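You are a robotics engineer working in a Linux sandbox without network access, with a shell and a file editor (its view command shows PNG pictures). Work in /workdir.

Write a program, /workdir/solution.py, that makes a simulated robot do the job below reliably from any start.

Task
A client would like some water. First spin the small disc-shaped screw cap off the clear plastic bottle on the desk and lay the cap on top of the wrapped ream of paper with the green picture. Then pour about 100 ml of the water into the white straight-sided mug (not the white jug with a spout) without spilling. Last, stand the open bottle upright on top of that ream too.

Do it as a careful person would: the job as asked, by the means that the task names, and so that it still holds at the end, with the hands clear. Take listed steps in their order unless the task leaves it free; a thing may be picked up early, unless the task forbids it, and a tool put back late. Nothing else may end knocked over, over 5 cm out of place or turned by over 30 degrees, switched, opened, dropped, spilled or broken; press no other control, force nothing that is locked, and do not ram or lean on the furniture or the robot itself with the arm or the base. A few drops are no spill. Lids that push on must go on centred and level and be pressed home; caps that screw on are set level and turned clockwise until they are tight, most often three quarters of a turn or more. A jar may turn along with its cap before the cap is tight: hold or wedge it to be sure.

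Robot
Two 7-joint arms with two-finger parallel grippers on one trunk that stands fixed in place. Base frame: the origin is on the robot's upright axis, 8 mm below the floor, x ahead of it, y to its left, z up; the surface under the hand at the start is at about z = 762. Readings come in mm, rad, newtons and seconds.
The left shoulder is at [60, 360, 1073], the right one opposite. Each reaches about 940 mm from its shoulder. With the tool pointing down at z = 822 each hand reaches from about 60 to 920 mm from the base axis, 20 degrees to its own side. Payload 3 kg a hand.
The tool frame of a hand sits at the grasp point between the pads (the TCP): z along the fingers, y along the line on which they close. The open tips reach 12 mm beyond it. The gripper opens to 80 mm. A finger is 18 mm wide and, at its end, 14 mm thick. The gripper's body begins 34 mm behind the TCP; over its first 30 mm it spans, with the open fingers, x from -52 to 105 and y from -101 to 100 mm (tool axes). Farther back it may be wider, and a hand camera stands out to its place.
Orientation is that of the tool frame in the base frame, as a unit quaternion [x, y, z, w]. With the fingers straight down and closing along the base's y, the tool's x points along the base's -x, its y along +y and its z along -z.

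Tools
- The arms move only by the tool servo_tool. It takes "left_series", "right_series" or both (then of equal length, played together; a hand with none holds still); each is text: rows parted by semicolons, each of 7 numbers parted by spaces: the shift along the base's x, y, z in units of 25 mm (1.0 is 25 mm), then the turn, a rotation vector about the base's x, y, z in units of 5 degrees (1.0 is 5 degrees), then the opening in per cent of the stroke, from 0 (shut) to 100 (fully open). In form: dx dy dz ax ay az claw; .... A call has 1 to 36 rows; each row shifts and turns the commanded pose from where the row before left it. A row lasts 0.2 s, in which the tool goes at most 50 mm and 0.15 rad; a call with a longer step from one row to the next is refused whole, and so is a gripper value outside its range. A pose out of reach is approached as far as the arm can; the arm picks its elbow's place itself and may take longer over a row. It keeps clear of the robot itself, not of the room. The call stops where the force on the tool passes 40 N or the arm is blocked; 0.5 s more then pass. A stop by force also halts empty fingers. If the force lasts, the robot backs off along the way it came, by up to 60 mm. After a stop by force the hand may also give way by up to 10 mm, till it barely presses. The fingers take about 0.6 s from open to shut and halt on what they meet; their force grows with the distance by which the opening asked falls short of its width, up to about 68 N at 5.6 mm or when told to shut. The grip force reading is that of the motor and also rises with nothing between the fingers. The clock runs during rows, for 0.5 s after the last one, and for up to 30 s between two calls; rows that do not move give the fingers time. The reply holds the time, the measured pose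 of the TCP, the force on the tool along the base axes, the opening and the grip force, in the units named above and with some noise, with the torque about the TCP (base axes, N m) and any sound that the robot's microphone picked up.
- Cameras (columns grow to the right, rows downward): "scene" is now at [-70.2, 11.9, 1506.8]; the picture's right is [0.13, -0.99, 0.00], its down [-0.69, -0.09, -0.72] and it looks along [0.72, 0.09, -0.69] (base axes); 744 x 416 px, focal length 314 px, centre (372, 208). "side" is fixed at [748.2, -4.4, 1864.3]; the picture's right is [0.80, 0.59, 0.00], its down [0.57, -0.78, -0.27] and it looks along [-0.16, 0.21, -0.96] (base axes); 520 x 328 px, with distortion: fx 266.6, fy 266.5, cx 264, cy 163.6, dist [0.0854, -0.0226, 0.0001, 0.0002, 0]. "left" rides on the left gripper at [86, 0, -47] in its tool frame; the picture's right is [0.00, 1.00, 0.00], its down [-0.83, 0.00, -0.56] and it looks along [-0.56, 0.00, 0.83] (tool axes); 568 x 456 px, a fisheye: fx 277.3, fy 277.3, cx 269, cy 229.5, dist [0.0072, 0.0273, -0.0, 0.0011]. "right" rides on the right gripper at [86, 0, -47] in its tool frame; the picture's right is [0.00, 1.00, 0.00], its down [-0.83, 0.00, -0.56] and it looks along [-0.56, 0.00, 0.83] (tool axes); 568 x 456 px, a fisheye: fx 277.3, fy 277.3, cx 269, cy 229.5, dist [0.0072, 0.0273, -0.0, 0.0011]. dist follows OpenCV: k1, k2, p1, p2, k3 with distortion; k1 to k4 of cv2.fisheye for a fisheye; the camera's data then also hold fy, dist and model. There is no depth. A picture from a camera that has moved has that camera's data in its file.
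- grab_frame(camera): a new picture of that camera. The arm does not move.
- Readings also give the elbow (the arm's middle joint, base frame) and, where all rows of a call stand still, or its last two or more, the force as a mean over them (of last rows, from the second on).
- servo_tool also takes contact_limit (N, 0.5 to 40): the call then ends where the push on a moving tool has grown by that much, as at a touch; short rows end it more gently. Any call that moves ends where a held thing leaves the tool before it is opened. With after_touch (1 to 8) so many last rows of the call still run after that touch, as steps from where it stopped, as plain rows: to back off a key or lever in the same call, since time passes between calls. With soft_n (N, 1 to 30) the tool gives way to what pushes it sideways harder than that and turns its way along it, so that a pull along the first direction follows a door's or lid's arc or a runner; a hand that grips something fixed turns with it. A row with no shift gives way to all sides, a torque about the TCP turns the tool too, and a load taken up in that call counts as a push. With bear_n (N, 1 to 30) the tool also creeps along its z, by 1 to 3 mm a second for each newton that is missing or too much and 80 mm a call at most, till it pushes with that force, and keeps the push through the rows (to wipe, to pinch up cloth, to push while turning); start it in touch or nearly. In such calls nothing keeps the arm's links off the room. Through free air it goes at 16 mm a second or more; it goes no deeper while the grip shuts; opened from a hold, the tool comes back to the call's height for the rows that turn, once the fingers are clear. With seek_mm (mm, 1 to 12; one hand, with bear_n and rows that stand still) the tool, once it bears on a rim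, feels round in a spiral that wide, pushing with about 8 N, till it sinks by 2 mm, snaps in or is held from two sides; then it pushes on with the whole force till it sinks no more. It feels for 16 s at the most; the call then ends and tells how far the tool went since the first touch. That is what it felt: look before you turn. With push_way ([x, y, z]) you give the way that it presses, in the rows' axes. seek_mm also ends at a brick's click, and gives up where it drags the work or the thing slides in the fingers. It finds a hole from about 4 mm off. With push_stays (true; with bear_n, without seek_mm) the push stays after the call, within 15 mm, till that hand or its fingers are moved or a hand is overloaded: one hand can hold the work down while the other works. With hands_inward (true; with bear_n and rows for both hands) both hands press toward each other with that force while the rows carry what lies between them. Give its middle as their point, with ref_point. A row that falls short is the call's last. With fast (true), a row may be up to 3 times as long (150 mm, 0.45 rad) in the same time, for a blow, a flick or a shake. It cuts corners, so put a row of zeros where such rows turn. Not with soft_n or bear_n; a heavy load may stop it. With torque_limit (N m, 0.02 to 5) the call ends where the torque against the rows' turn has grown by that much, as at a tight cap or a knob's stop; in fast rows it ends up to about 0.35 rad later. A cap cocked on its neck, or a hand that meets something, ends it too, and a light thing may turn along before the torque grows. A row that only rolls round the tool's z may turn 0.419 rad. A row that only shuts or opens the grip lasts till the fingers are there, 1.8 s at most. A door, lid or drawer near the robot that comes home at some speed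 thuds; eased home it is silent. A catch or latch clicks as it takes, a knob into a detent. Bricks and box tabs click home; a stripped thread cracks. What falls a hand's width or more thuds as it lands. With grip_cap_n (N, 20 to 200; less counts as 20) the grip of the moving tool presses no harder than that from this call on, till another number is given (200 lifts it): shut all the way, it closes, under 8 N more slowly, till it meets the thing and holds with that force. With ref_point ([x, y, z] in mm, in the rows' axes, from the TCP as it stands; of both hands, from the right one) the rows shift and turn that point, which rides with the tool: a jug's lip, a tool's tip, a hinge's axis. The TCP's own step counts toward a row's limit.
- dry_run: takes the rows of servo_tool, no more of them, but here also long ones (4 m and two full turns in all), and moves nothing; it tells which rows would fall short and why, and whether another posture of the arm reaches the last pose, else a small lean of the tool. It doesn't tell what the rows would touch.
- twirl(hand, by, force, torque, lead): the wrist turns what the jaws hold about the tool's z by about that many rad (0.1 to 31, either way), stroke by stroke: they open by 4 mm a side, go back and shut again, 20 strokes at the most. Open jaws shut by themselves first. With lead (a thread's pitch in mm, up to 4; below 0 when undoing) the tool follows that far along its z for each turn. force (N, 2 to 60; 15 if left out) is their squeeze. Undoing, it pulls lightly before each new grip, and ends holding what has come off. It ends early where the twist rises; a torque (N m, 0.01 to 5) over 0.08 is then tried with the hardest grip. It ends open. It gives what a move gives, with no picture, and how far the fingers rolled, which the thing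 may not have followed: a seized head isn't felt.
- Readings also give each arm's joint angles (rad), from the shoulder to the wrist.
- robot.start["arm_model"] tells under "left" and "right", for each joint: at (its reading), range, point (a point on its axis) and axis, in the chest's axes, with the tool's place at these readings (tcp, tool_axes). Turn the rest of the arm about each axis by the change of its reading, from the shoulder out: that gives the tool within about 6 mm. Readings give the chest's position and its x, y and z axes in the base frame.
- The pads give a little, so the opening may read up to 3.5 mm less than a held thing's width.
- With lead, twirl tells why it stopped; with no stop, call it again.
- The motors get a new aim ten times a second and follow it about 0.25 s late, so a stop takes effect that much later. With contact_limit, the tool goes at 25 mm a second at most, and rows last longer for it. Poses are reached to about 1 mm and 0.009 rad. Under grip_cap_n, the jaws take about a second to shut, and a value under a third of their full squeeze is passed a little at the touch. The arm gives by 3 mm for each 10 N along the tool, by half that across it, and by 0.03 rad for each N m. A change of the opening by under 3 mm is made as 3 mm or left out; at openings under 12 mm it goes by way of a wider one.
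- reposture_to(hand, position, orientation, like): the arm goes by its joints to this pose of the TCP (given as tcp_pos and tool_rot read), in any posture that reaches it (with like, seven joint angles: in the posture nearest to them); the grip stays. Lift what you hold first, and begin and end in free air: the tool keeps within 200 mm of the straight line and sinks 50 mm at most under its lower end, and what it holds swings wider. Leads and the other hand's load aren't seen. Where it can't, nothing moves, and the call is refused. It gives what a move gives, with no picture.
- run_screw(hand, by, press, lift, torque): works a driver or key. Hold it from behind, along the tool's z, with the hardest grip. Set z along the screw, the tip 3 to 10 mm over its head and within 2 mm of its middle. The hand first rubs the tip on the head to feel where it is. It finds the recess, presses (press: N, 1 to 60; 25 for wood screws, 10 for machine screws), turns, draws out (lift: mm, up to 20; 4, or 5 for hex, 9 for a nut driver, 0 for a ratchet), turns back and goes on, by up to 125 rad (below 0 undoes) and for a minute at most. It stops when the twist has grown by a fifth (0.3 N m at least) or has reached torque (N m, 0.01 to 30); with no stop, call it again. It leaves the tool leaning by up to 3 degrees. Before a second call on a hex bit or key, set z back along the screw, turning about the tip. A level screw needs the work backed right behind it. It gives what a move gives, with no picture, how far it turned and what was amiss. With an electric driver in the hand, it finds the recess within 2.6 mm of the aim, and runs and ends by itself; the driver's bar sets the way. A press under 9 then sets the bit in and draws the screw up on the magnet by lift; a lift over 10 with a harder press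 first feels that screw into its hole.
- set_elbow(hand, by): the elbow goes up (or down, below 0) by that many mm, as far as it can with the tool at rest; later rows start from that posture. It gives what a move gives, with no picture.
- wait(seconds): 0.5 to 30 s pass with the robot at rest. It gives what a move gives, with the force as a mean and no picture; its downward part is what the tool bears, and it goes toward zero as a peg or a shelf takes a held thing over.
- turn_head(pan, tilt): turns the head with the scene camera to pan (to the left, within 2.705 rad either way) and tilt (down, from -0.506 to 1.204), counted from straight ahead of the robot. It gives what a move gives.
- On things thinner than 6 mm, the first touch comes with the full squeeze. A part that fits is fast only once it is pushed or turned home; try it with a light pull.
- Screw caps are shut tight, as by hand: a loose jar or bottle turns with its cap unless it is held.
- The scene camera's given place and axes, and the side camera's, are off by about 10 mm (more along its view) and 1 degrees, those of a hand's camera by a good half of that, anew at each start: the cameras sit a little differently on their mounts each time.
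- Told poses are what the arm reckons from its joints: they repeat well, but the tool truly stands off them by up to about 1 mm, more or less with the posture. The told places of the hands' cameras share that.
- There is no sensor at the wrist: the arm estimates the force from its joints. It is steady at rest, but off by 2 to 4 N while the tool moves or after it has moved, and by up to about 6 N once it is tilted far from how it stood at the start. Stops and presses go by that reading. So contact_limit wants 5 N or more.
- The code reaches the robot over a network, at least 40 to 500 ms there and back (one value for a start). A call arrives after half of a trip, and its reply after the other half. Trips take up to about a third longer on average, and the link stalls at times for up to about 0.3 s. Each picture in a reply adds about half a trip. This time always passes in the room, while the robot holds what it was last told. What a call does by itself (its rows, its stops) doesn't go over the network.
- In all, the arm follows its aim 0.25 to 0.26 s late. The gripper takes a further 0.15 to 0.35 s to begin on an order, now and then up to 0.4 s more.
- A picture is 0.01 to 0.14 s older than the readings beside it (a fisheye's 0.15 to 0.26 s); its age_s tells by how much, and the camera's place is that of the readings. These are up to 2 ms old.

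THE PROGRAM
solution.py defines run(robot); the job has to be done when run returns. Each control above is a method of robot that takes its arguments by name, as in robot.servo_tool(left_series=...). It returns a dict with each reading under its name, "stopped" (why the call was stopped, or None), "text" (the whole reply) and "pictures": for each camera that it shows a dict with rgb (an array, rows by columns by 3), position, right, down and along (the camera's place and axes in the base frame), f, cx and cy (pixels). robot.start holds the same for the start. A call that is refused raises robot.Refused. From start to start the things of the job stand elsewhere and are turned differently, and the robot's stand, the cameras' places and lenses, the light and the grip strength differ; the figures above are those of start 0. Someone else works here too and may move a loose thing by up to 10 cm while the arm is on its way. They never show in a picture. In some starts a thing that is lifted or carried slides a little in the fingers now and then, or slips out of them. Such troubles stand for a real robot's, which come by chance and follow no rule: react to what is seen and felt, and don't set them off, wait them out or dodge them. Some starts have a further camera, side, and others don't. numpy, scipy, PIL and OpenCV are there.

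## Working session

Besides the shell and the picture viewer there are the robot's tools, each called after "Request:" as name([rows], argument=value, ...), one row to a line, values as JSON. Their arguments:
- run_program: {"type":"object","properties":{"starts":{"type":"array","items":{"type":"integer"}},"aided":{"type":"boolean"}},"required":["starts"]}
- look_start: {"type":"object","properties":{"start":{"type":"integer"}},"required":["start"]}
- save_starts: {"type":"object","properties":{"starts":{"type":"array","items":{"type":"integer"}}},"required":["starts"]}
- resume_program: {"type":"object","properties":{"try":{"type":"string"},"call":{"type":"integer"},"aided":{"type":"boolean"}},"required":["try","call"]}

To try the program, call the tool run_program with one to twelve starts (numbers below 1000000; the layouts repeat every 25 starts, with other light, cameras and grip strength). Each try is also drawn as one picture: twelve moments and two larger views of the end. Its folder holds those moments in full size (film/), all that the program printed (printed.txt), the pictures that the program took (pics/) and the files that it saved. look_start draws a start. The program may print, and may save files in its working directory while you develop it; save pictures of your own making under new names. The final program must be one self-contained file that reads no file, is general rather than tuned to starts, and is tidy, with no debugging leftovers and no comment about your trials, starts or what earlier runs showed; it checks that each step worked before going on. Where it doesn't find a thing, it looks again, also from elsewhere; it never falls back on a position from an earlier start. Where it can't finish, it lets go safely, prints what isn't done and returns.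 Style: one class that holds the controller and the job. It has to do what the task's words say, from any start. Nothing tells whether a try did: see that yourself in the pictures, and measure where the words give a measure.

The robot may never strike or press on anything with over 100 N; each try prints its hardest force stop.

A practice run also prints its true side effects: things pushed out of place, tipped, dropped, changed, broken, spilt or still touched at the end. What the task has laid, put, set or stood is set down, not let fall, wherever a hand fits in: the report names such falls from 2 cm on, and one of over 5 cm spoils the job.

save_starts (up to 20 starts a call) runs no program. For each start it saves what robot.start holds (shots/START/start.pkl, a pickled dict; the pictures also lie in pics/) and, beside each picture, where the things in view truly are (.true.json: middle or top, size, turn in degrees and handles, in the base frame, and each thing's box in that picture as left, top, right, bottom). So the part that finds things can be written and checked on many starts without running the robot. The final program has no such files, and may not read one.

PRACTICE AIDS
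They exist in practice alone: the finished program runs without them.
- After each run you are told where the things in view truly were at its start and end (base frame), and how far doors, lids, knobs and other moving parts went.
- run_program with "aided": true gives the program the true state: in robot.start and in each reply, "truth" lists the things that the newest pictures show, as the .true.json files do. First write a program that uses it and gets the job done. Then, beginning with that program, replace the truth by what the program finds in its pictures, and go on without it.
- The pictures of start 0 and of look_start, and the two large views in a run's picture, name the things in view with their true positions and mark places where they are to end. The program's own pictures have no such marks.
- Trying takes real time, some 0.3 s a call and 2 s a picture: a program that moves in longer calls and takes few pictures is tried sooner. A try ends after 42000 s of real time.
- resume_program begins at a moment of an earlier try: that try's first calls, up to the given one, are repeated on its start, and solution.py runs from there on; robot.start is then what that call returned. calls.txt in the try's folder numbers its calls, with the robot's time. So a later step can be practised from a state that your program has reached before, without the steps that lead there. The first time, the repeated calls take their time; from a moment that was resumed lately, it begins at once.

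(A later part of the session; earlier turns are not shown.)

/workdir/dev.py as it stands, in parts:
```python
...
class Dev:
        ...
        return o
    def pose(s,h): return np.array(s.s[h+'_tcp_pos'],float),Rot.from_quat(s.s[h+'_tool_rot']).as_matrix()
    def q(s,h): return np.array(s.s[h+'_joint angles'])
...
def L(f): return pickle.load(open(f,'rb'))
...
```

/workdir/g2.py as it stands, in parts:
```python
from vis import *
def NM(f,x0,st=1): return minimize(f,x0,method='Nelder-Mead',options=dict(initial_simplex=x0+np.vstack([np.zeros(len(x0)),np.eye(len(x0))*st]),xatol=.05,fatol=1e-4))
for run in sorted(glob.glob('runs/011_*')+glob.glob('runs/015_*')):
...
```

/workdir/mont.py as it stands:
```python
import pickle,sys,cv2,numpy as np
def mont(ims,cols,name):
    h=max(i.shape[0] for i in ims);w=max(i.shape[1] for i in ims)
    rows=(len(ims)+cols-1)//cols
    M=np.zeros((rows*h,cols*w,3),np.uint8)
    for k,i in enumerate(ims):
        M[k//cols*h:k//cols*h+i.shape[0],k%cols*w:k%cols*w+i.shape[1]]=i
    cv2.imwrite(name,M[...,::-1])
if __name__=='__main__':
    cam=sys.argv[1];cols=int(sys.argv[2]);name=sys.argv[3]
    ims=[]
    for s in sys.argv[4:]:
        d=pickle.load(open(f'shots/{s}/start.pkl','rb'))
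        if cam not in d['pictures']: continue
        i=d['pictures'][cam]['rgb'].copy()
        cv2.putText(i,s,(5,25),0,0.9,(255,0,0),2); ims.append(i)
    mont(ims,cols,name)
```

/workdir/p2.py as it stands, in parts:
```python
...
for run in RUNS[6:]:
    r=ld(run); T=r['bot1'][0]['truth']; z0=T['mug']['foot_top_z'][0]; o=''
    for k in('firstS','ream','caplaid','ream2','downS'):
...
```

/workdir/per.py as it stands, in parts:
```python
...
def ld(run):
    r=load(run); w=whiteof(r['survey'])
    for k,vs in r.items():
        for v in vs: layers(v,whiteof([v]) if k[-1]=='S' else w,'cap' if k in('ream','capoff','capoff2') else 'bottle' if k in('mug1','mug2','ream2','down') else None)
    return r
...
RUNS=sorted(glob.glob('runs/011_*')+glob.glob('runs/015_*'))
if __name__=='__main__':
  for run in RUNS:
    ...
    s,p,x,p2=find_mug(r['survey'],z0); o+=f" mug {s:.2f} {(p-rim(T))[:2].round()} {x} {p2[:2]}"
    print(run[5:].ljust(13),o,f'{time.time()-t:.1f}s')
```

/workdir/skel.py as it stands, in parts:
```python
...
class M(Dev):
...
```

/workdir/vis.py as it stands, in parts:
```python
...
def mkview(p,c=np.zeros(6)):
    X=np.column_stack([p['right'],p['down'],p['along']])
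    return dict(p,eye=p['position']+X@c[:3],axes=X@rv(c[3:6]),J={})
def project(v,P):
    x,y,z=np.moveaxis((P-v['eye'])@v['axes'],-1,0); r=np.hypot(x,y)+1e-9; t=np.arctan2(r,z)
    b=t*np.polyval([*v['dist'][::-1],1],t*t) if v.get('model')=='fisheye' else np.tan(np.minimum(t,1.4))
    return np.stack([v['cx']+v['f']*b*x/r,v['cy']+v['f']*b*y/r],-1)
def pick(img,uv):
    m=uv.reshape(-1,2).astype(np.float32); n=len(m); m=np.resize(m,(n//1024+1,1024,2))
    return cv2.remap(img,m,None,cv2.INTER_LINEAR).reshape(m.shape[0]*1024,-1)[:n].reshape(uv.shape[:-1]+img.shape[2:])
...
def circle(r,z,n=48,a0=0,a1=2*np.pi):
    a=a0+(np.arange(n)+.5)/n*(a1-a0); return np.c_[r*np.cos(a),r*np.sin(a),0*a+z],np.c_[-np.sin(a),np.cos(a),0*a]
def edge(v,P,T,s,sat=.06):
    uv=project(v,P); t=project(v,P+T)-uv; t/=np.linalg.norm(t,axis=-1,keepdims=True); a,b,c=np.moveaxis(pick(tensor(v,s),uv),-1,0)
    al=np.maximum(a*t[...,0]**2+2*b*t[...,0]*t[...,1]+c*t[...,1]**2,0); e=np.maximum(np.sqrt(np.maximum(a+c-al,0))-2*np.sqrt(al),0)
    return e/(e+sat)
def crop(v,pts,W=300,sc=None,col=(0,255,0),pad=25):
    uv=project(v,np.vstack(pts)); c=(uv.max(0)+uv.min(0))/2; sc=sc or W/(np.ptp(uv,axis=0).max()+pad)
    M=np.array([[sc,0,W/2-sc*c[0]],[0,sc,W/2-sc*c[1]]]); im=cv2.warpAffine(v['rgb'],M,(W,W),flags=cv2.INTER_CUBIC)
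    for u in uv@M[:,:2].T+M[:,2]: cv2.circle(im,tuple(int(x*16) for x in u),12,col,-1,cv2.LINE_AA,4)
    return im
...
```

View /workdir/v/a.png

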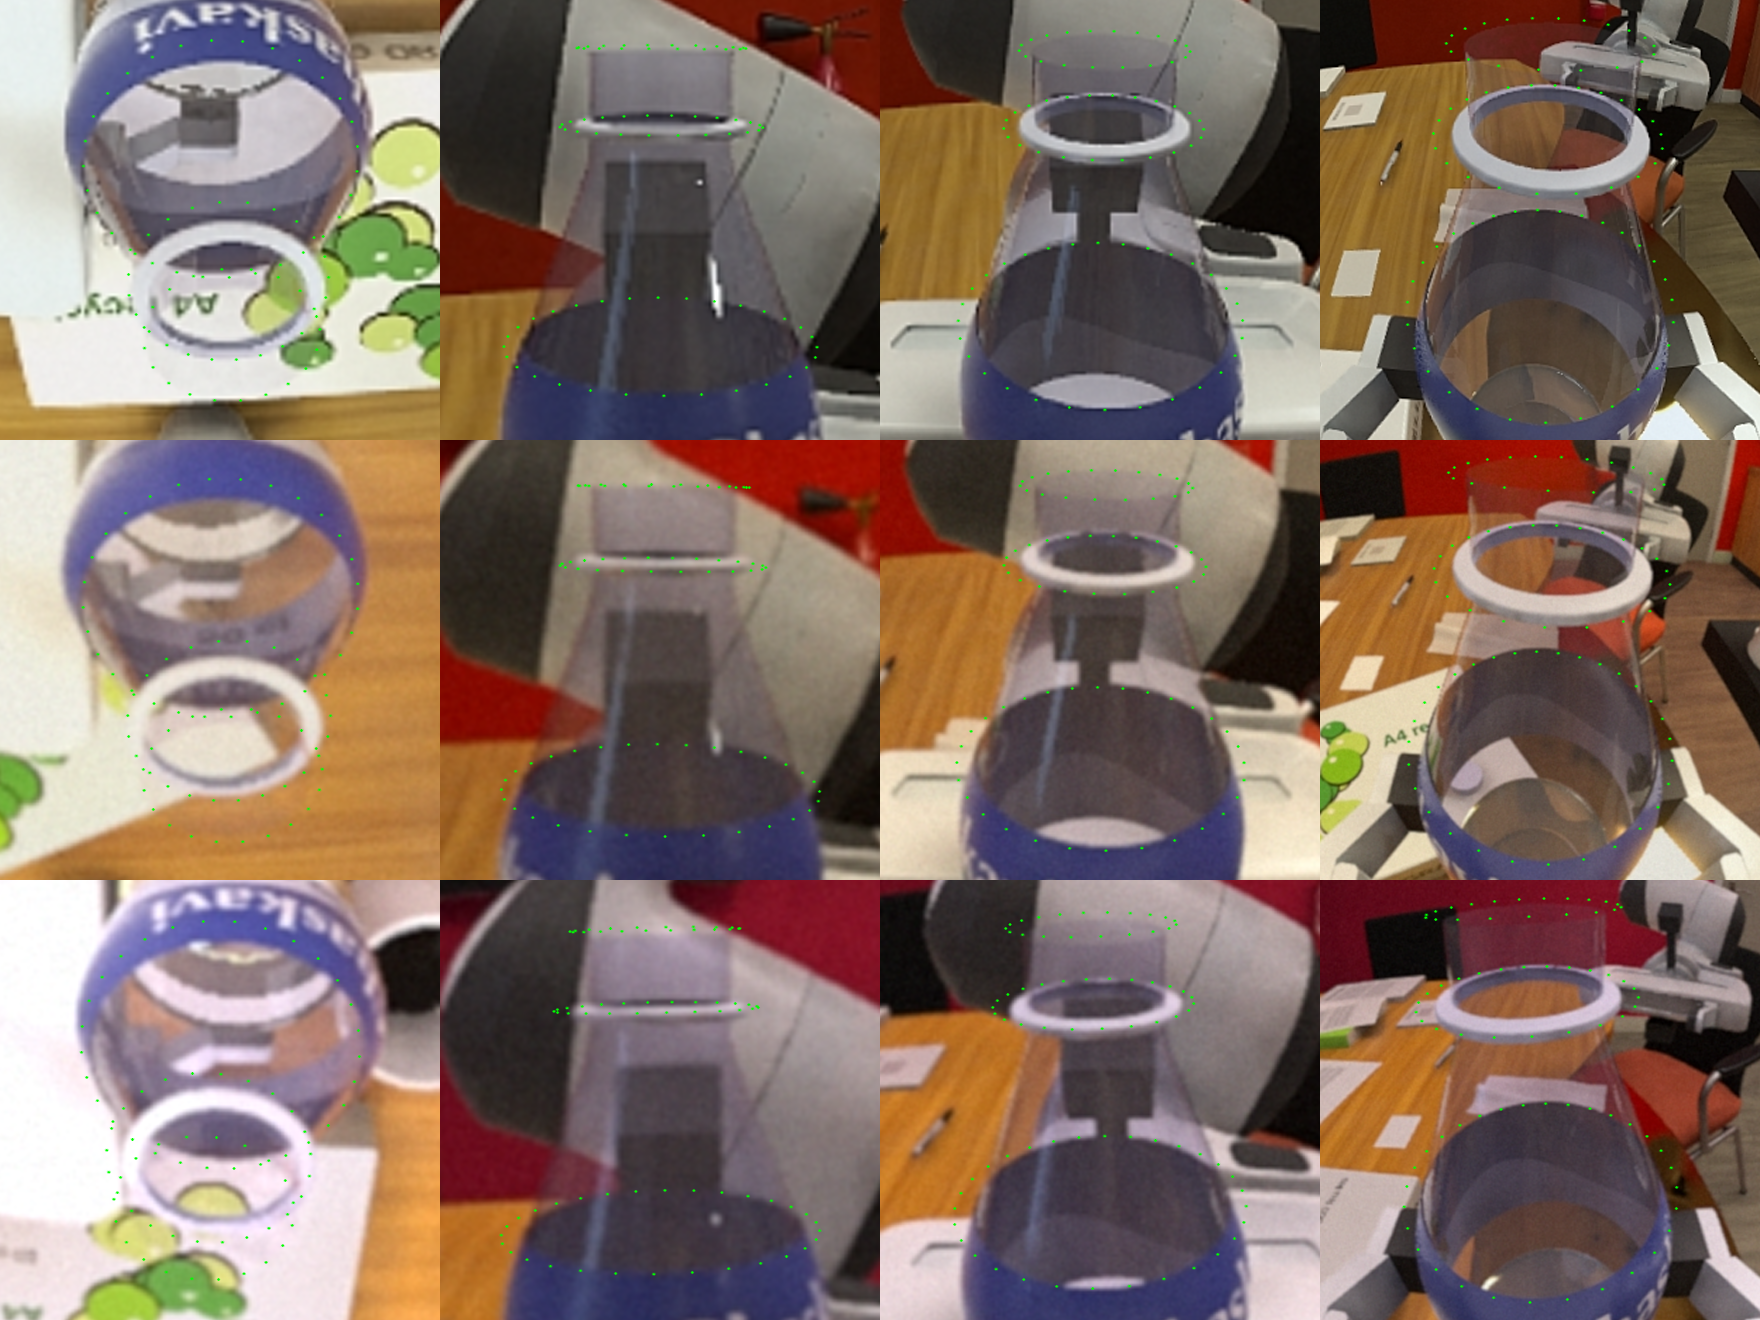

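```bash
cd /workdir && cat > g4.py <<'E'
from per import *
from mont import mont
from scipy.spatial.transform import Rotation
def search(score,guess,span,blur,n=3000):
    rng=np.random.default_rng(0); span=np.array(span,float); best=np.array([guess],float)
    for k,b in enumerate(np.geomspace(blur,.8,5).round(1)):
        m=n if k==0 else n//4
        tries=np.r_[best,best[rng.integers(len(best),size=m)]+rng.uniform(-1,1,(m,len(span)))*span]
        s=score(tries,b); best=tries[np.argsort(-s)[:max(1,24>>k)]]; span=span*(.25 if k==0 else .45)
    return s.max(),best[0]
def tool(v): s=v['state']; h=v['cam']; return np.array(s[h+'_tcp_pos']),Rotation.from_quat(s[h+'_tool_rot']).as_matrix()
def openb(g):
    ro,ri,zb,zt,rl,sq=g; pi=np.pi
    parts=[circle(ro,zb,16,pi-1.7,pi+1.7),circle(ri,zt,10,pi-1.3,pi+1.3),circle(ri,zb,8,-1.2,1.2),circle(ro,zt,8,-1.4,1.4),circle(rl,147,40)]
    return [np.vstack(x)*[1,sq,1] for x in zip(*parts)]
B2T=np.array([[0,0,1],[0,-1,0],[1,0,0.]])
def inhand(v,x,g):
    P,T=openb(g); p,R=tool(v); M=R@Rotation.from_rotvec(x[:,3:]*[0,1,0]).as_matrix()@B2T; M=M.transpose(0,2,1)
    return (p+x[:,:3]@R.T)[:,None]+(P-UP*185)@M,T@M
if __name__=='__main__':
  g=np.array([15.2,12.5,184,186.2,27.7,.92]); R=[ld(r) for r in RUNS[6:]]
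  for it in range(2):
    X=[search(lambda x,b:edge(r['inhand'][0],*inhand(r['inhand'][0],x,g),b).mean(-1),[66,0,3,0],[15,3,10,.2],4)[1] for r in R]
    o=minimize(lambda g:-np.mean([edge(r['inhand'][0],*inhand(r['inhand'][0],x[None],g),1.2).mean() for r,x in zip(R,X)]),g,method='Nelder-Mead',options=dict(initial_simplex=g+np.vstack([np.zeros(6),np.diag([.3]*5+[.02])]),xatol=.01)); g=o.x; print(g,o.fun)
  ims=[]
  for run,r in zip(RUNS[6:],R):
    o=''
    for k in('inhand','mug1','mug2','ream2','down'):
        v=r[k][0]; t=time.time(); s,x=search(lambda x,b:edge(v,*inhand(v,x,g),b).mean(-1),[66,0,3,0],[15,3,10,.2],4); o+=f' {s:.2f} {x[:3].round(1)} {np.degrees(x[3]):.1f}/{v["truth"]["water bottle"]["tilt"]}'
        if k=='inhand': p,Rt=tool(v); o+=f" T{((np.array(v['truth']['water bottle']['centre'])+UP*86-p)@Rt).round(1)}"
        if k=='mug2': ims.append(crop(v,[inhand(v,x[None],g)[0][0]],400))
    print(run[14:],o,f'{time.time()-t:.1f}')
  mont(ims[:8],4,'v/a.png')
E
python3 g4.py
```

```text
[ 15.9   12.35 184.47 185.98  27.89   0.89] -0.6203045830051889
[ 15.95  12.31 184.52 185.96  27.95   0.88] -0.6362277436809168
108  0.60 [65.8  0.1  4.4] -0.5/1 T[66.4  0.4  2.8] 0.62 [65.4  0.4  3.8] -0.1/50 0.59 [65.3  0.1  3.9] 0.1/66 0.64 [64.5  0.5  1.8] 2.3/38 0.69 [64.8  0.6  1.5] 2.5/2 0.4
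131  0.58 [65.6  0.8  1.2] 0.2/0 T[66.2 -0.1  3. ] 0.61 [65.5  1.   0.8] 0.5/49 0.52 [65.7  0.5  1.1] 0.4/65 0.52 [65.5  0.9  0.9] 0.3/40 0.63 [65.5  0.6  1.1] 0.4/1 0.3
24  0.62 [65.   0.4  3.2] 0.4/0 T[65.4  0.4  2. ] 0.60 [64.9  0.2  3.8] 0.2/50 0.57 [65.   0.2  3.4] 0.3/66 0.58 [64.7  0.3  4. ] 0.1/40 0.64 [65.2  0.1  3.9] 0.2/0 0.3
28  0.72 [65.7  0.5 -0.7] 1.3/1 T[65.3  0.4  2.4] 0.65 [65.8  0.3 -0.6] 1.4/49 0.60 [65.9  0.4 -0.7] 1.4/65 0.59 [65.6 -0.1 -0.4] 1.1/39 0.71 [66.1 -0.1 -0.6] 1.5/1 0.3
31  0.49 [65.7  1.2  2.1] -0.1/0 T[66.6 -0.7  2.7] 0.44 [66.1  1.1  1.6] 0.4/50 0.44 [66.   1.2  1.5] 0.3/66 0.36 [65.4  0.9  2.2] 0.4/40 0.50 [65.9  1.2  1.6] 0.0/0 0.3
32  0.71 [63.2  0.7  1.6] 0.6/0 T[63.5  0.4  2.8] 0.69 [63.2  0.5  1.7] 0.8/49 0.63 [63.4  0.5  1.7] 0.9/65 0.60 [63.5  0.4  1.6] 0.8/40 0.69 [63.5  0.8  1.7] 0.8/0 0.4
36  0.65 [64.5 -1.4  3.2] 0.3/0 T[65.4  0.   2.9] 0.67 [64.5 -1.8  3. ] 0.7/49 0.57 [64.5 -1.   2.6] 0.6/66 0.65 [64.4 -1.4  3.3] 0.2/40 0.70 [64.6 -1.3  2.9] 0.2/0 0.4
39  0.67 [63.7  0.4  2.7] 0.2/0 T[65.4 -0.3  2. ] 0.63 [64.3  0.1  2.8] 0.8/50 0.60 [63.8  0.2  3.1] 0.7/65 0.53 [60.9 -0.1 -0.1] 3.8/36 0.66 [61.5  0.5 -0.2] 3.7/3 0.3
44  0.62 [65.5 -1.6  1.1] 0.8/1 T[66.3  0.5  2.1] 0.57 [65.7 -1.   1.6] 0.8/49 0.56 [65.6 -0.8  1.6] 1.1/65 0.55 [65.6 -1.3  1.2] 1.0/39 0.60 [65.3 -0.8  1.4] 0.8/1 0.3
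46  0.63 [63.6 -0.1  4.7] -0.0/0 T[65.  -0.   2.8] 0.64 [63.9  0.3  4.5] 0.2/49 0.56 [63.9  0.5  4.2] 0.5/66 0.62 [63.8  0.3  4.4] -0.1/40 0.65 [64.   0.3  4.4] 0.4/0 0.3
58  0.67 [63.7  0.6  3. ] 0.3/0 T[64.4  0.1  2.8] 0.62 [64.   0.2  2.9] 0.4/50 0.62 [63.8  0.2  2.9] 0.5/66 0.55 [62.7  0.7  1.9] 1.4/39 0.64 [62.5  0.4  2.8] 0.3/0 0.3
83  0.53 [65.4  1.1  2.6] 1.2/1 T[65.5  0.5  3. ] 0.55 [65.5  0.9  2.5] 1.2/49 0.57 [65.   0.4 -1.4] 4.0/62 0.60 [65.1  0.5 -1.8] 4.2/37 0.68 [65.4  0.5 -1.4] 4.0/3 0.3
```

View /workdir/v/a.png

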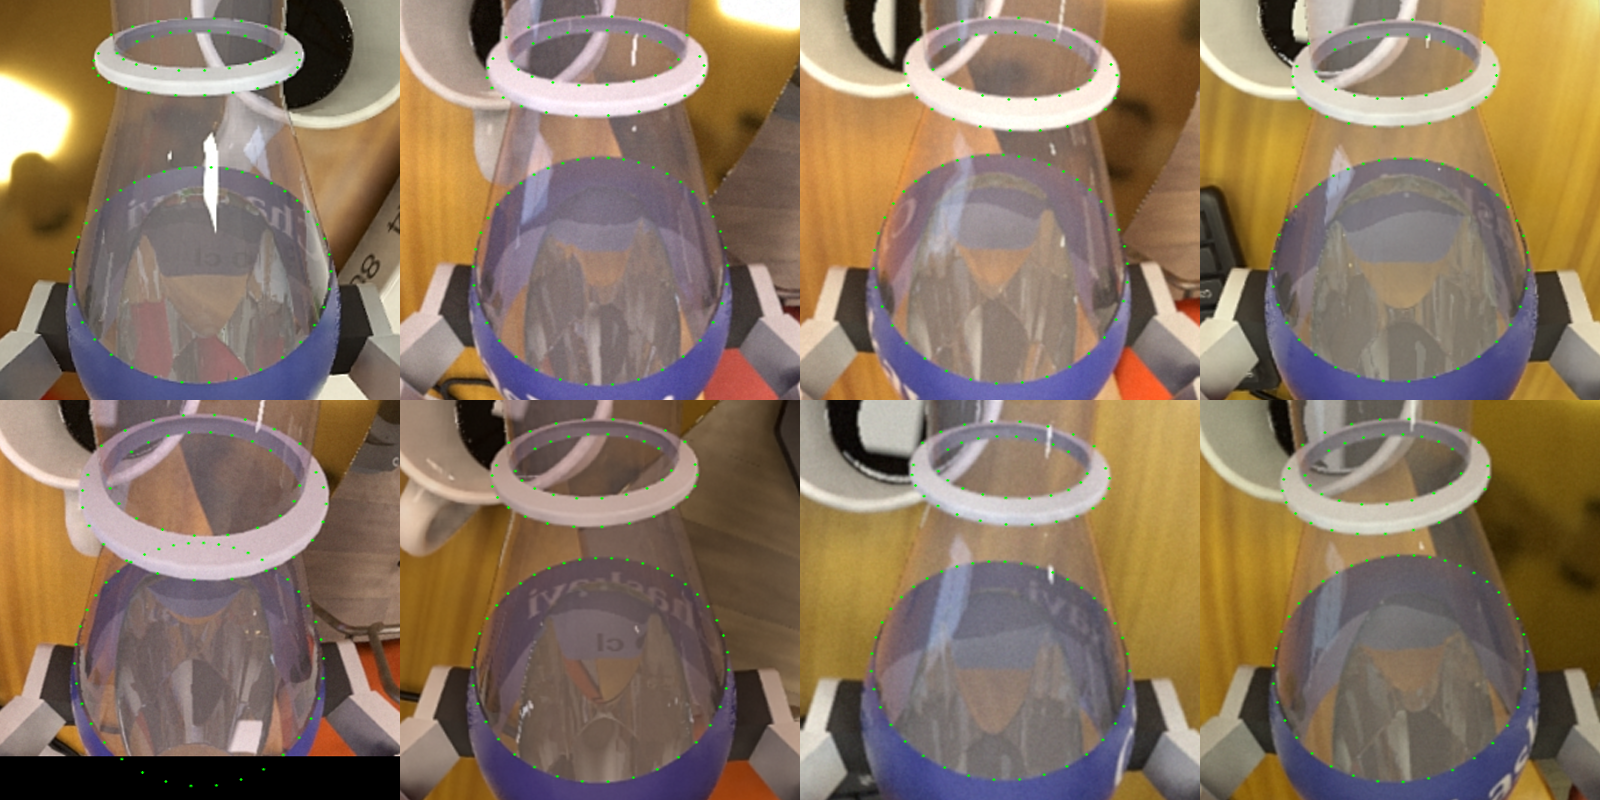

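```bash
cd /workdir && ls runs/010_start0 runs/009_start0 runs/008_start0 | tr '\n' ' '; cat > g5.py <<'E'
from g4 import *
def NM(f,x0,st=1): x0=np.array(x0,float); return minimize(f,x0,method='Nelder-Mead',options=dict(initial_simplex=x0+np.vstack([np.zeros(len(x0)),np.eye(len(x0))*st]),xatol=.02,fatol=1e-5))
U,T=circle(1,0,90)
def liquid(v,m,r,z,d=.8):
    g=cv2.GaussianBlur(v['rgb'].astype(np.float32).mean(2),(0,0),.7)
    P=m+r*U+z*UP; k=((m[2]+95-P[:,2])/(v['eye'][2]-P[:,2]))[:,None]; vis=np.linalg.norm((P+k*(v['eye']-P)-m)[:,:2],axis=1)<33.5
    return ((pick(g,project(v,P+d*U))-pick(g,project(v,P-d*U)))*vis).mean()
if __name__=='__main__':
  for run in RUNS[6:]:
    r=ld(run); Tr=r['bot1'][0]['truth']; m=rim(Tr); m[2]=Tr['mug']['foot_top_z'][0]; v=r['mug2'][0]
    s,x=search(lambda x,b:edge(v,m+np.c_[x,0*x[:,0]][:,None]+circle(38.7,95)[0],circle(1,0)[1],b).mean(-1),[0,0],[8,8],2); m[:2]+=x
    rs=np.arange(32,42,.1); e=edge(v,m+UP*95+rs[:,None,None]*U,T,.6,.3).mean(-1); pk=[round(rs[i],1) for i in range(1,99) if e[i]>max(e[i-1],e[i+1]) and e[i]>.3*e.max()]
    b=max((liquid(v,m,rr,z),rr,z) for rr in np.arange(31,38,.25) for z in np.arange(10,60,1.)); o=NM(lambda x:-liquid(v,m,*x),b[1:],.4)
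    z35=max((liquid(v,m,35,z),z) for z in np.arange(10,60,.1))
    print(run[14:],x,pk,o.x,round(o.fun,1),np.array(z35))
E
python3 g5.py
```

```text
runs/008_start0: calls.txt f001_left_.pkl f002_right_.pkl f003_left_.pkl f004_left_.pkl f005_right_.pkl f006_scene_.pkl f007_left_78.pkl f008_right_78.pkl f009_left_81.pkl f010_right_81.pkl f011_left_83.pkl f012_right_83.pkl f013_left_85.pkl f014_right_85.pkl f015_left_86.pkl f016_right_86.pkl f017_left_87.pkl f018_right_87.pkl f019_left_88.pkl f020_right_88.pkl f021_left_89.pkl f022_right_89.pkl f023_left_90.pkl f024_right_90.pkl f025_scene_.pkl f026_side_.pkl f027_left_.pkl f028_right_.pkl film film.png pics printed.txt solution.py  runs/009_start0: calls.txt f001_left_.pkl f002_right_.pkl f003_right_.pkl f004_right_.pkl f005_right_.pkl f006_right_.pkl f007_right_.pkl f008_right_.pkl f009_right_.pkl f010_right_.pkl f011_right_.pkl f012_left_.pkl f013_left_.pkl f014_right_.pkl f015_left_.pkl film film.png pics printed.txt solution.py  runs/010_start0: calls.txt f001_left_.pkl f002_right_.pkl f003_left_.pkl f004_right_.pkl f005_left_.pkl f006_right_.pkl f007_left_.pkl f008_right_.pkl f009_left_.pkl f010_right_.pkl film film.png pics printed.txt solution.py 108 [-0.67 -2.19] [np.float64(35.7), np.float64(39.4)] [33.92 32.45] -36.6 [33.04 29.4 ]
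131 [2.08 0.64] [np.float64(34.8), np.float64(36.2), np.float64(38.6)] [26.8  43.58] -14.9 [ 8.47 21.6 ]
24 [-0.6  -1.07] [np.float64(35.7), np.float64(39.7)] [34.28 31.22] -38.1 [35.94 28.9 ]
28 [ 3.37 -1.57] [np.float64(35.3), np.float64(38.9)] [33.84 29.38] -29.3 [25.02 24.5 ]
31 [-2.46 -0.35] [np.float64(35.3), np.float64(38.9)] [32.29 41.77] -22.1 [21.1 35.5]
32 [2.93 2.33] [np.float64(34.9), np.float64(35.2), np.float64(38.8), np.float64(41.8)] [33.73 28.28] -18.9 [17.31 23.9 ]
36 [4.09 0.68] [np.float64(34.7), np.float64(34.9), np.float64(38.6)] [31.27 34.14] -42.3 [17.08 25.9 ]
39 [1.11 0.64] [np.float64(34.7), np.float64(38.0), np.float64(41.4)] [33.16 29.57] -21.1 [15.36 22.9 ]
44 [ 1.27 -0.12] [np.float64(34.5), np.float64(38.2)] [33.48 27.96] -22.0 [18.18 23.5 ]
46 [-0.99  0.68] [np.float64(35.6), np.float64(39.3)] [30.06 41.56] -16.3 [13.56 29.6 ]
58 [1.22 0.67] [np.float64(34.8), np.float64(38.4), np.float64(41.7)] [32.88 32.48] -20.5 [16.63 20.  ]
83 [ 1.91 -0.3 ] [np.float64(34.2), np.float64(38.5), np.float64(41.5)] [34.53 24.83] -25.6 [25.43 23.5 ]
```

```bash
cd /workdir && cat > g6.py <<'E'
from g5 import *
RP,RT=[np.vstack(x) for x in zip(circle(38.9,95),circle(35.1,95))]
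def rimfit(v,m,sp=8):
    s,x=search(lambda x,b:edge(v,x[:,None]+RP,RT,b).mean(-1),m,[sp,sp,sp],1.5); return x
ims=[]
def show(v,m,lab):
    g=cv2.GaussianBlur(v['rgb'].astype(np.float32).mean(2),(0,0),.7)
    S=np.array([[liquid(v,m,rr,z) for rr in np.arange(28,37,.25)] for z in np.arange(10,90,.5)]); i,j=np.unravel_index(S.argmax(),S.shape)
    o=NM(lambda x:-liquid(v,m,*x),[28+j*.25,10+i*.5],.3); print(lab,m,o.x,round(o.fun,1))
    im=crop(v,[m+RP[::3],m+o.x[0]*U[::4]+UP*o.x[1]],400,pad=4); ims.append(im)
if __name__=='__main__':
  for run in RUNS[6:17]:
    r=ld(run); Tr=r['bot1'][0]['truth']; m=rim(Tr); m[2]=Tr['mug']['foot_top_z'][0]; v=r['mug2'][0]
    x=rimfit(v,m); show(v,x,run[14:]+str(x-m))
  for k in (1,3,5,7,9):
    d=L(f'runs/010_start0/f00{k}_left_.pkl'); v=mkview(d['pic']); Tr=d['truth']; m=rim(Tr); m[2]=Tr['mug']['foot_top_z'][0]
    x=rimfit(v,rimfit(v,m,20),3); show(v,x,str(k)+str(x-m))
  mont(ims,4,'v/a.png')
E
python3 g6.py
```

```text
108[-1.25 -2.58  1.97] [ 697.44 -208.6   762.97] [33.42 33.12] -37.9
131[-1.94  0.77  3.97] [593.05 237.88 761.97] [29.36 43.33] -19.6
24[-0.97 -0.35  2.03] [548.37 161.58 763.03] [33.35 33.24] -37.3
28[-0.86 -1.25  5.95] [638.02 245.36 757.95] [29.62 42.98] -42.2
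31[-1.86  1.07  4.59] [593.13 238.18 758.59] [33.77 32.2 ] -36.2
32[-1.39  1.71  5.07] [564.98 363.06 770.07] [33.8  32.12] -29.0
36[1.14 2.36 3.4 ] [731.92 168.33 770.4 ] [29.19 44.1 ] -44.4
39[-1.68  0.7   2.46] [637.01 194.56 754.46] [30.   40.79] -27.1
44[-1.85  0.7   2.68] [646.8  219.32 755.68] [30.49 39.97] -26.7
46[-1.33  1.23  1.32] [608.    78.23 758.32] [29.72 42.59] -16.2
58[-1.49  0.36  3.27] [507.19 181.22 761.27] [33.62 33.26] -36.5Traceback (most recent call last):
  File "/workdir/g6.py", line 16, in <module>
    d=L(f'runs/010_start0/f00{k}_left_.pkl'); v=mkview(d['pic']); Tr=d['truth']; m=rim(Tr); m[2]=Tr['mug']['foot_top_z'][0]
                                                                                   ~~~^^^^
  File "/workdir/per.py", line 49, in rim
    def rim(T): return np.array(T['mug']['centre'])-19*hd(np.radians(T['mug']['yaw']))
                                ~^^^^^^^
KeyError: 'mug'
```

View /workdir/v/a.png

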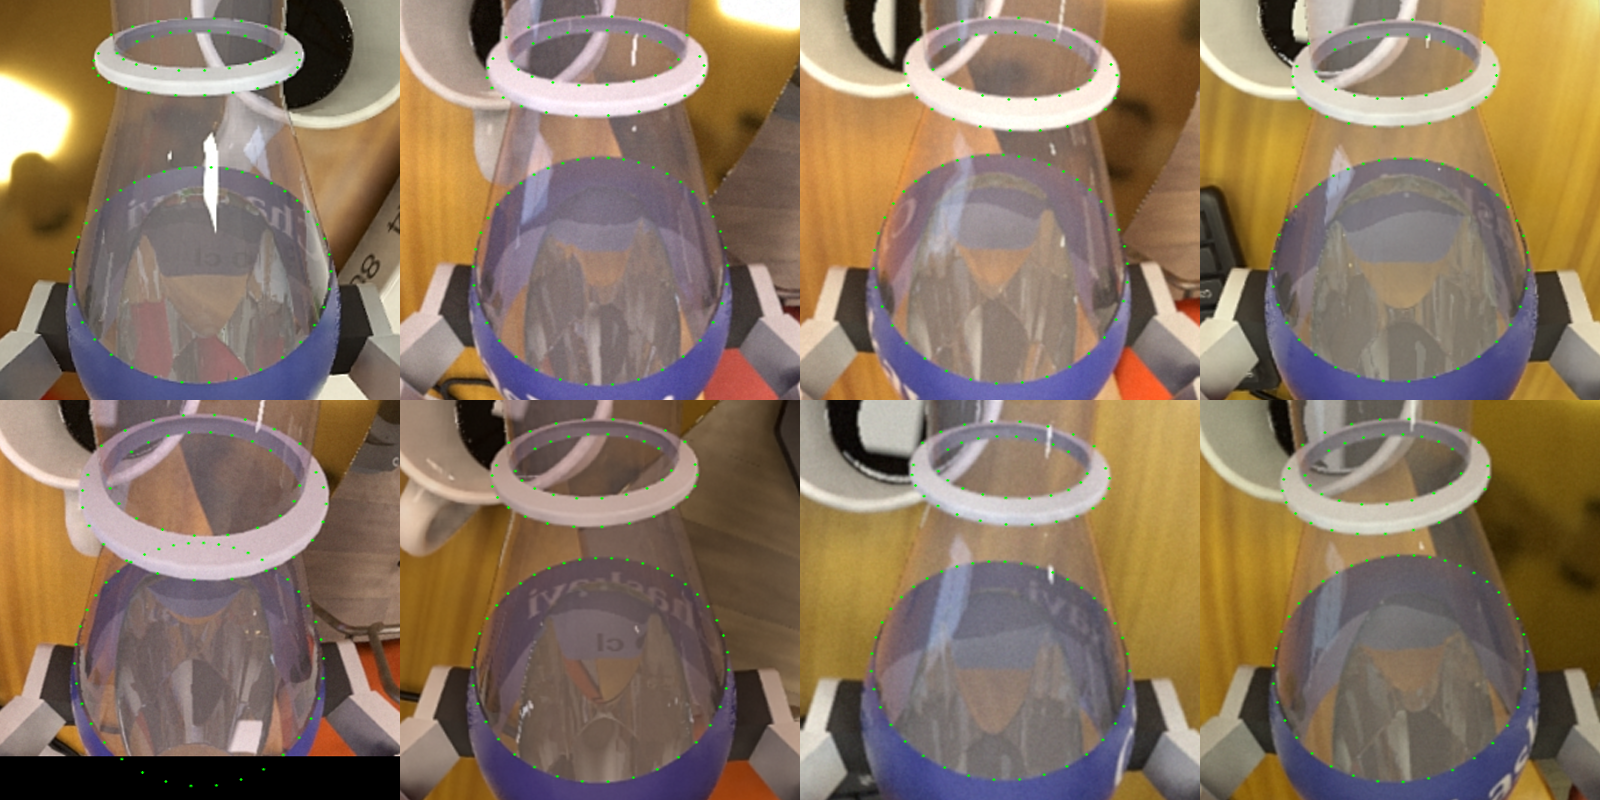

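```bash
cd /workdir && python3 - <<'E'
s=open('g6.py').read()
s=s.replace("Tr=d['truth']; m=rim(Tr)","Tr=L('runs/008_start0/f007_left_78.pkl')['truth']; m=rim(Tr)").replace("RUNS[6:17]","RUNS[6:13]")
open('g6.py','w').write(s)
E
python3 g6.py | tail -5; sed -n 1,40p runs/010_start0/solution.py
```

```text
1[ 0.23  0.82 -3.21] [707.86 405.99 764.79] [30.99 44.67] -40.6
3[ 0.09  1.09 -3.08] [707.72 406.26 764.92] [30.96 56.12] -49.4
5[ 0.05  1.41 -2.85] [707.68 406.58 765.15] [32.39 62.26] -49.9
7[-0.26  1.17 -2.84] [707.36 406.34 765.16] [32.96 70.06] -50.4
9[ 0.06  0.91 -3.26] [707.68 406.07 764.74] [32.66 78.12] -51.9
import sys; sys.path.insert(0,'/workdir')
from dev import *
def run(robot):
    d=Dev(robot); z0=768
    m=np.array([723,394,863.])
    def P(t,h,az=-60):
        R=pitch(az,t); return m+UP*h-12*hd(np.radians(az))-R@[80,0,3+13],R
    d.move('right',[(m+230*hd(np.radians(-100))+UP*130,pitch(70,40))],100)
    d.move('left',[P(78,22)],0,v=10,w=.02);d.grab('left');d.grab('right')
    for a,n in ((96,3),(98,3),(101,3),(104,3)):
        d.move('left',[P(82,18),P(86,15),P((86+a)/2,11),P(a,8)]+[P(a,8)]*n+[P(a-7,13),P(a-14,17),P(80,20),P(78,22)],0,v=45,w=.145)
        o=robot.wait(seconds=1.5); print(o['time'],o['left_mean force'])
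        d.grab('left');d.grab('right')
```

View /workdir/v/a.png

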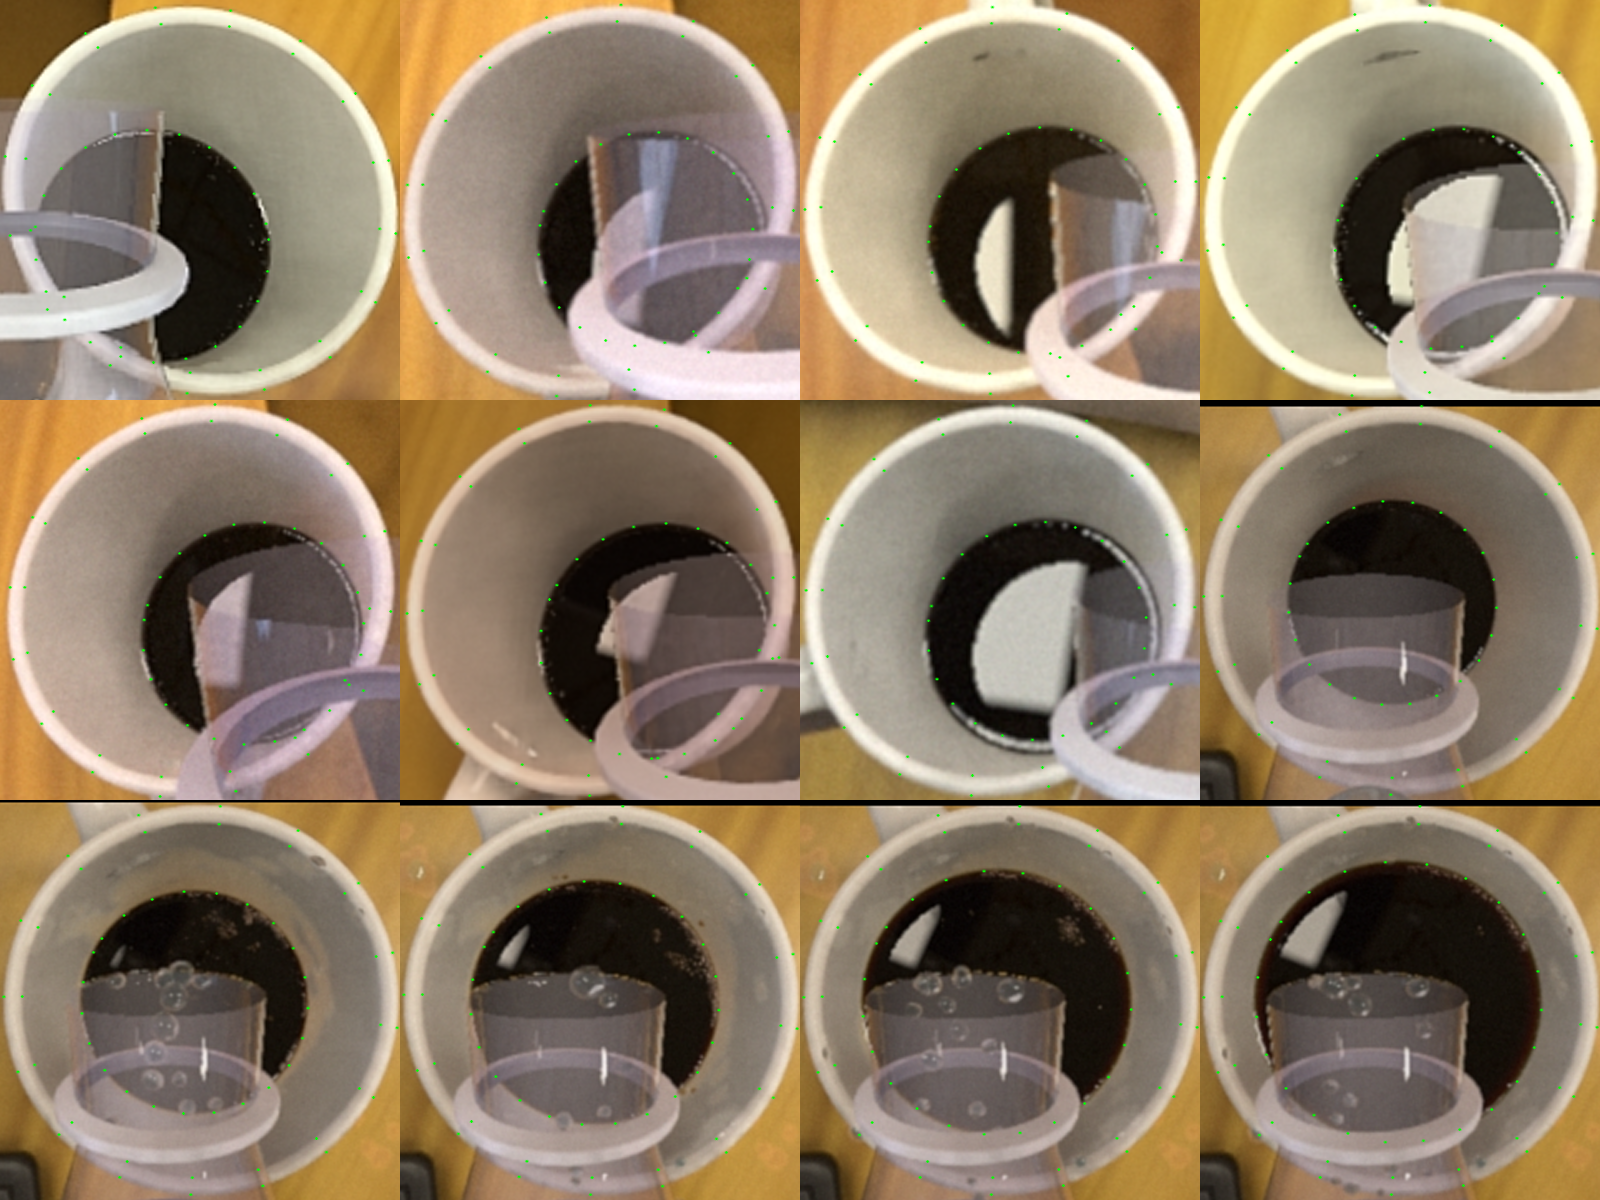

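```bash
cd /workdir && cat > g7.py <<'E'
from g6 import *
Tr=L('runs/008_start0/f007_left_78.pkl')['truth']; m=rim(Tr); m[2]=768
for k in (1,3,5,7,9):
    vs=[mkview(L(glob.glob(f'runs/010_start0/f{k+j:03d}*')[0])['pic']) for j in (0,1)]
    ms=[rimfit(v,rimfit(v,m,20),3) for v in vs]; zs=np.arange(15,90,.1)
    print(k,ms[1]-m,*[f"r={r}: "+str(np.array([zs[np.argmax([liquid(v,x,r,z) for z in zs])] for v,x in zip(vs,ms)])) for r in (33,34,35)])
    ims.append(crop(vs[1],[ms[1]+RP[::3],ms[1]+circle(38.9,0,30)[0]],360,pad=14))
mont(ims,5,'v/a.png')
E
python3 g7.py
```

```text
1 [-7.1  -9.48 11.07] r=33: [36. 33.] r=34: [31.9 31.9] r=35: [28.  30.3]
3 [-7.17 -9.54 10.88] r=33: [47.9 45.1] r=34: [43.7 44. ] r=35: [39.4 43.3]
5 [-7.13 -9.54 10.95] r=33: [59.8 56.8] r=34: [55.9 55.6] r=35: [51.7 54.4]
7 [ -7.1  -10.13  11.94] r=33: [70.  66.7] r=34: [66.5 66. ] r=35: [63.2 63.9]
9 [-7.2  -9.91 11.45] r=33: [77.1 73.5] r=34: [73.8 72.1] r=35: [70.7 71. ]
```

View /workdir/v/a.png

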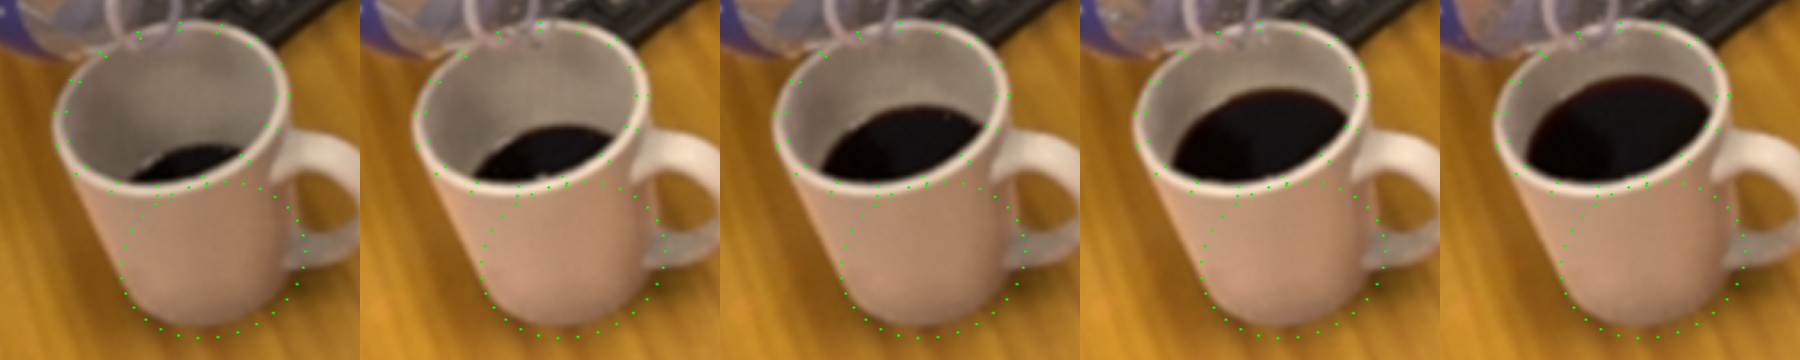

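```bash
cd /workdir && cat > f1.py <<'E'
import numpy as np
from scipy.optimize import least_squares
np.set_printoptions(precision=2,suppress=True,linewidth=200)
z=np.arange(2.5,198,1.); r=np.interp(z,[0,8,130,147,165,183,198],[26,31,31,27.5,20,12.5,12.3])
def V(t,head=0):
    t=np.radians(t); u=np.clip((12.3+(z-198)/np.tan(t)-head/np.sin(t))/r,-1,1); return (r*r*(np.arccos(u)-u*np.sqrt(1-u*u))).sum()/1000
for h in (0,3,6,9,12): print(h,np.array([V(t,h) for t in (70,75,80,84,87,90.01,93,96,100,104,108)]).round())
def sim(V0,tilts,k,h0,p):
    v=V0; hs=np.arange(0,30,1.)
    for t in np.interp(np.arange(0,len(tilts)-1,.25),np.arange(len(tilts)),tilts):
        h=np.interp(v,[V(t+.01,x) for x in hs],hs); v-=.05*k*(max(h-h0,0)/10)**p
    return V0-v
def pulse(a,n=3): return [78,82,86,(86+a)/2]+[a]*(n+1)+[a-7,a-14,80,78]
for p in (1.,1.5,2):
  def res(x):
    v=x[0];o=[]
    for a,m in zip((96,98,101,104),(44,44,38,24)): o.append(sim(v,pulse(a),x[1],x[2],p)-m); v-=m
    return o+[(x[0]-175)/10]
  o=least_squares(res,[175,50,2]); print(p,o.x,o.fun,'hold98',sim(o.x[0],[78,86,92]+[98]*7,*o.x[1:],p),[round(sim(v,pulse(95),*o.x[1:],p)) for v in (150,175,200,230,260,300)])
E
python3 f1.py
```

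```text
0 [425. 386. 311. 233. 173. 116.  65.  27.   7.   1.   0.]
3 [440. 406. 340. 264. 204. 145.  90.  45.  16.   5.   0.]
6 [452. 425. 369. 296. 236. 175. 118.  69.  28.  12.   4.]
9 [463. 441. 395. 327. 268. 207. 148.  95.  45.  22.  11.]
12 [472. 455. 418. 357. 299. 239. 179. 123.  65.  35.  20.]
1.0 [160.89  48.12   1.72] [ 2.42 -2.53 -0.66  0.8  -1.41] hold98 83.42025632200387 [36, 45, 56, 68, 82, 101]
1.5 [157.25  26.79  -2.36] [ 2.35 -2.51 -0.77  1.03 -1.77] hold98 79.31718396777443 [37, 47, 57, 70, 84, 104]
2 [158.06  15.74  -4.87] [ 2.42 -2.57 -0.86  1.12 -1.69] hold98 79.75174828931657 [37, 46, 57, 71, 87, 110]
```

```bash
cd /workdir && cat > f2.py <<'E'
import numpy as np
np.set_printoptions(precision=1,suppress=True,linewidth=200)
z=np.arange(2.5,198,1.); r=np.interp(z,[0,8,130,147,165,183,198],[26,31,31,27.5,20,12.5,12.3]); hs=np.arange(0,40,1.)
def V(t):
    t=np.radians(t+.01); u=np.clip((12.3+(z-198)/np.tan(t)-hs[:,None]/np.sin(t))/r,-1,1); return (r*r*(np.arccos(u)-u*np.sqrt(1-u*u))).sum(1)/1000
def sim(V0,a,k=50,h0=1.7):
    tilts=[78,82,86,(86+a)/2,a,a,a,*np.linspace(a,80,4),78]; v=V0
    for t in np.interp(np.arange(0,len(tilts)-1,.25),np.arange(len(tilts)),tilts): v-=.05*k*max(np.interp(v,V(t),hs)-h0,0)/10
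    return V0-v
if __name__=='__main__':
  A=range(86,104,2); print(list(A))
  for v in (50,70,90,110,130,150,175,200,230,260): print(v,np.array([sim(v,a) for a in A]))
  for v0 in (130,150,170,200,230,260,300):
    for k in (42,58):
        v=v0;a=95.5;log=[]
        for i in range(5):
            g=sim(v,a,k); v-=g; log+=[f'{a:.1f}:{g:.0f}']
            if v0-v>92: break
            a=np.clip(a+(100-(v0-v)-.6*g)/4.5,87,103)
        print(v0,k,log,round(v0-v))
E
python3 f2.py
```

```text
[86, 88, 90, 92, 94, 96, 98, 100, 102]
50 [ 0.   0.   0.   0.   0.   5.2 14.2 22.3 29.4]
70 [ 0.   0.   0.   0.   2.4 12.7 23.  32.6 40.9]
90 [ 0.   0.   0.   0.   8.9 20.3 31.8 42.4 51.9]
110 [ 0.   0.   0.   4.4 16.  28.1 40.3 51.9 62.4]
130 [ 0.   0.   0.  10.8 23.3 36.1 49.  61.2 72.5]
150 [ 0.   0.   5.3 17.8 31.  44.4 57.6 70.5 82.6]
175 [ 0.   1.3 13.7 27.3 41.2 55.  68.8 82.1 94.8]
200 [  0.    9.5  23.4  37.6  51.9  66.1  80.1  93.9 107.2]
230 [  7.9  21.9  36.3  50.8  65.3  79.8  94.2 108.3 122.1]
260 [ 20.9  35.4  50.1  64.9  79.7  94.3 108.9 123.4 137.7]
130 42 ['95.5:29', '103.0:55', '99.2:15'] 99
130 58 ['95.5:37', '103.0:63'] 100
150 42 ['95.5:36', '103.0:61'] 97
150 58 ['95.5:46', '101.4:62'] 108
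170 42 ['95.5:43', '102.4:64'] 108
170 58 ['95.5:55', '98.0:47'] 103
200 42 ['95.5:55', '98.3:50'] 105
200 58 ['95.5:70', '92.9:18', '93.0:12'] 100
230 42 ['95.5:67', '94.0:32'] 98
230 58 ['95.5:85', '87.5:0', '90.9:10'] 95
260 42 ['95.5:80', '89.4:10', '90.3:12'] 102
260 58 ['95.5:101'] 101
300 42 ['95.5:98'] 98
300 58 ['95.5:123'] 123
```

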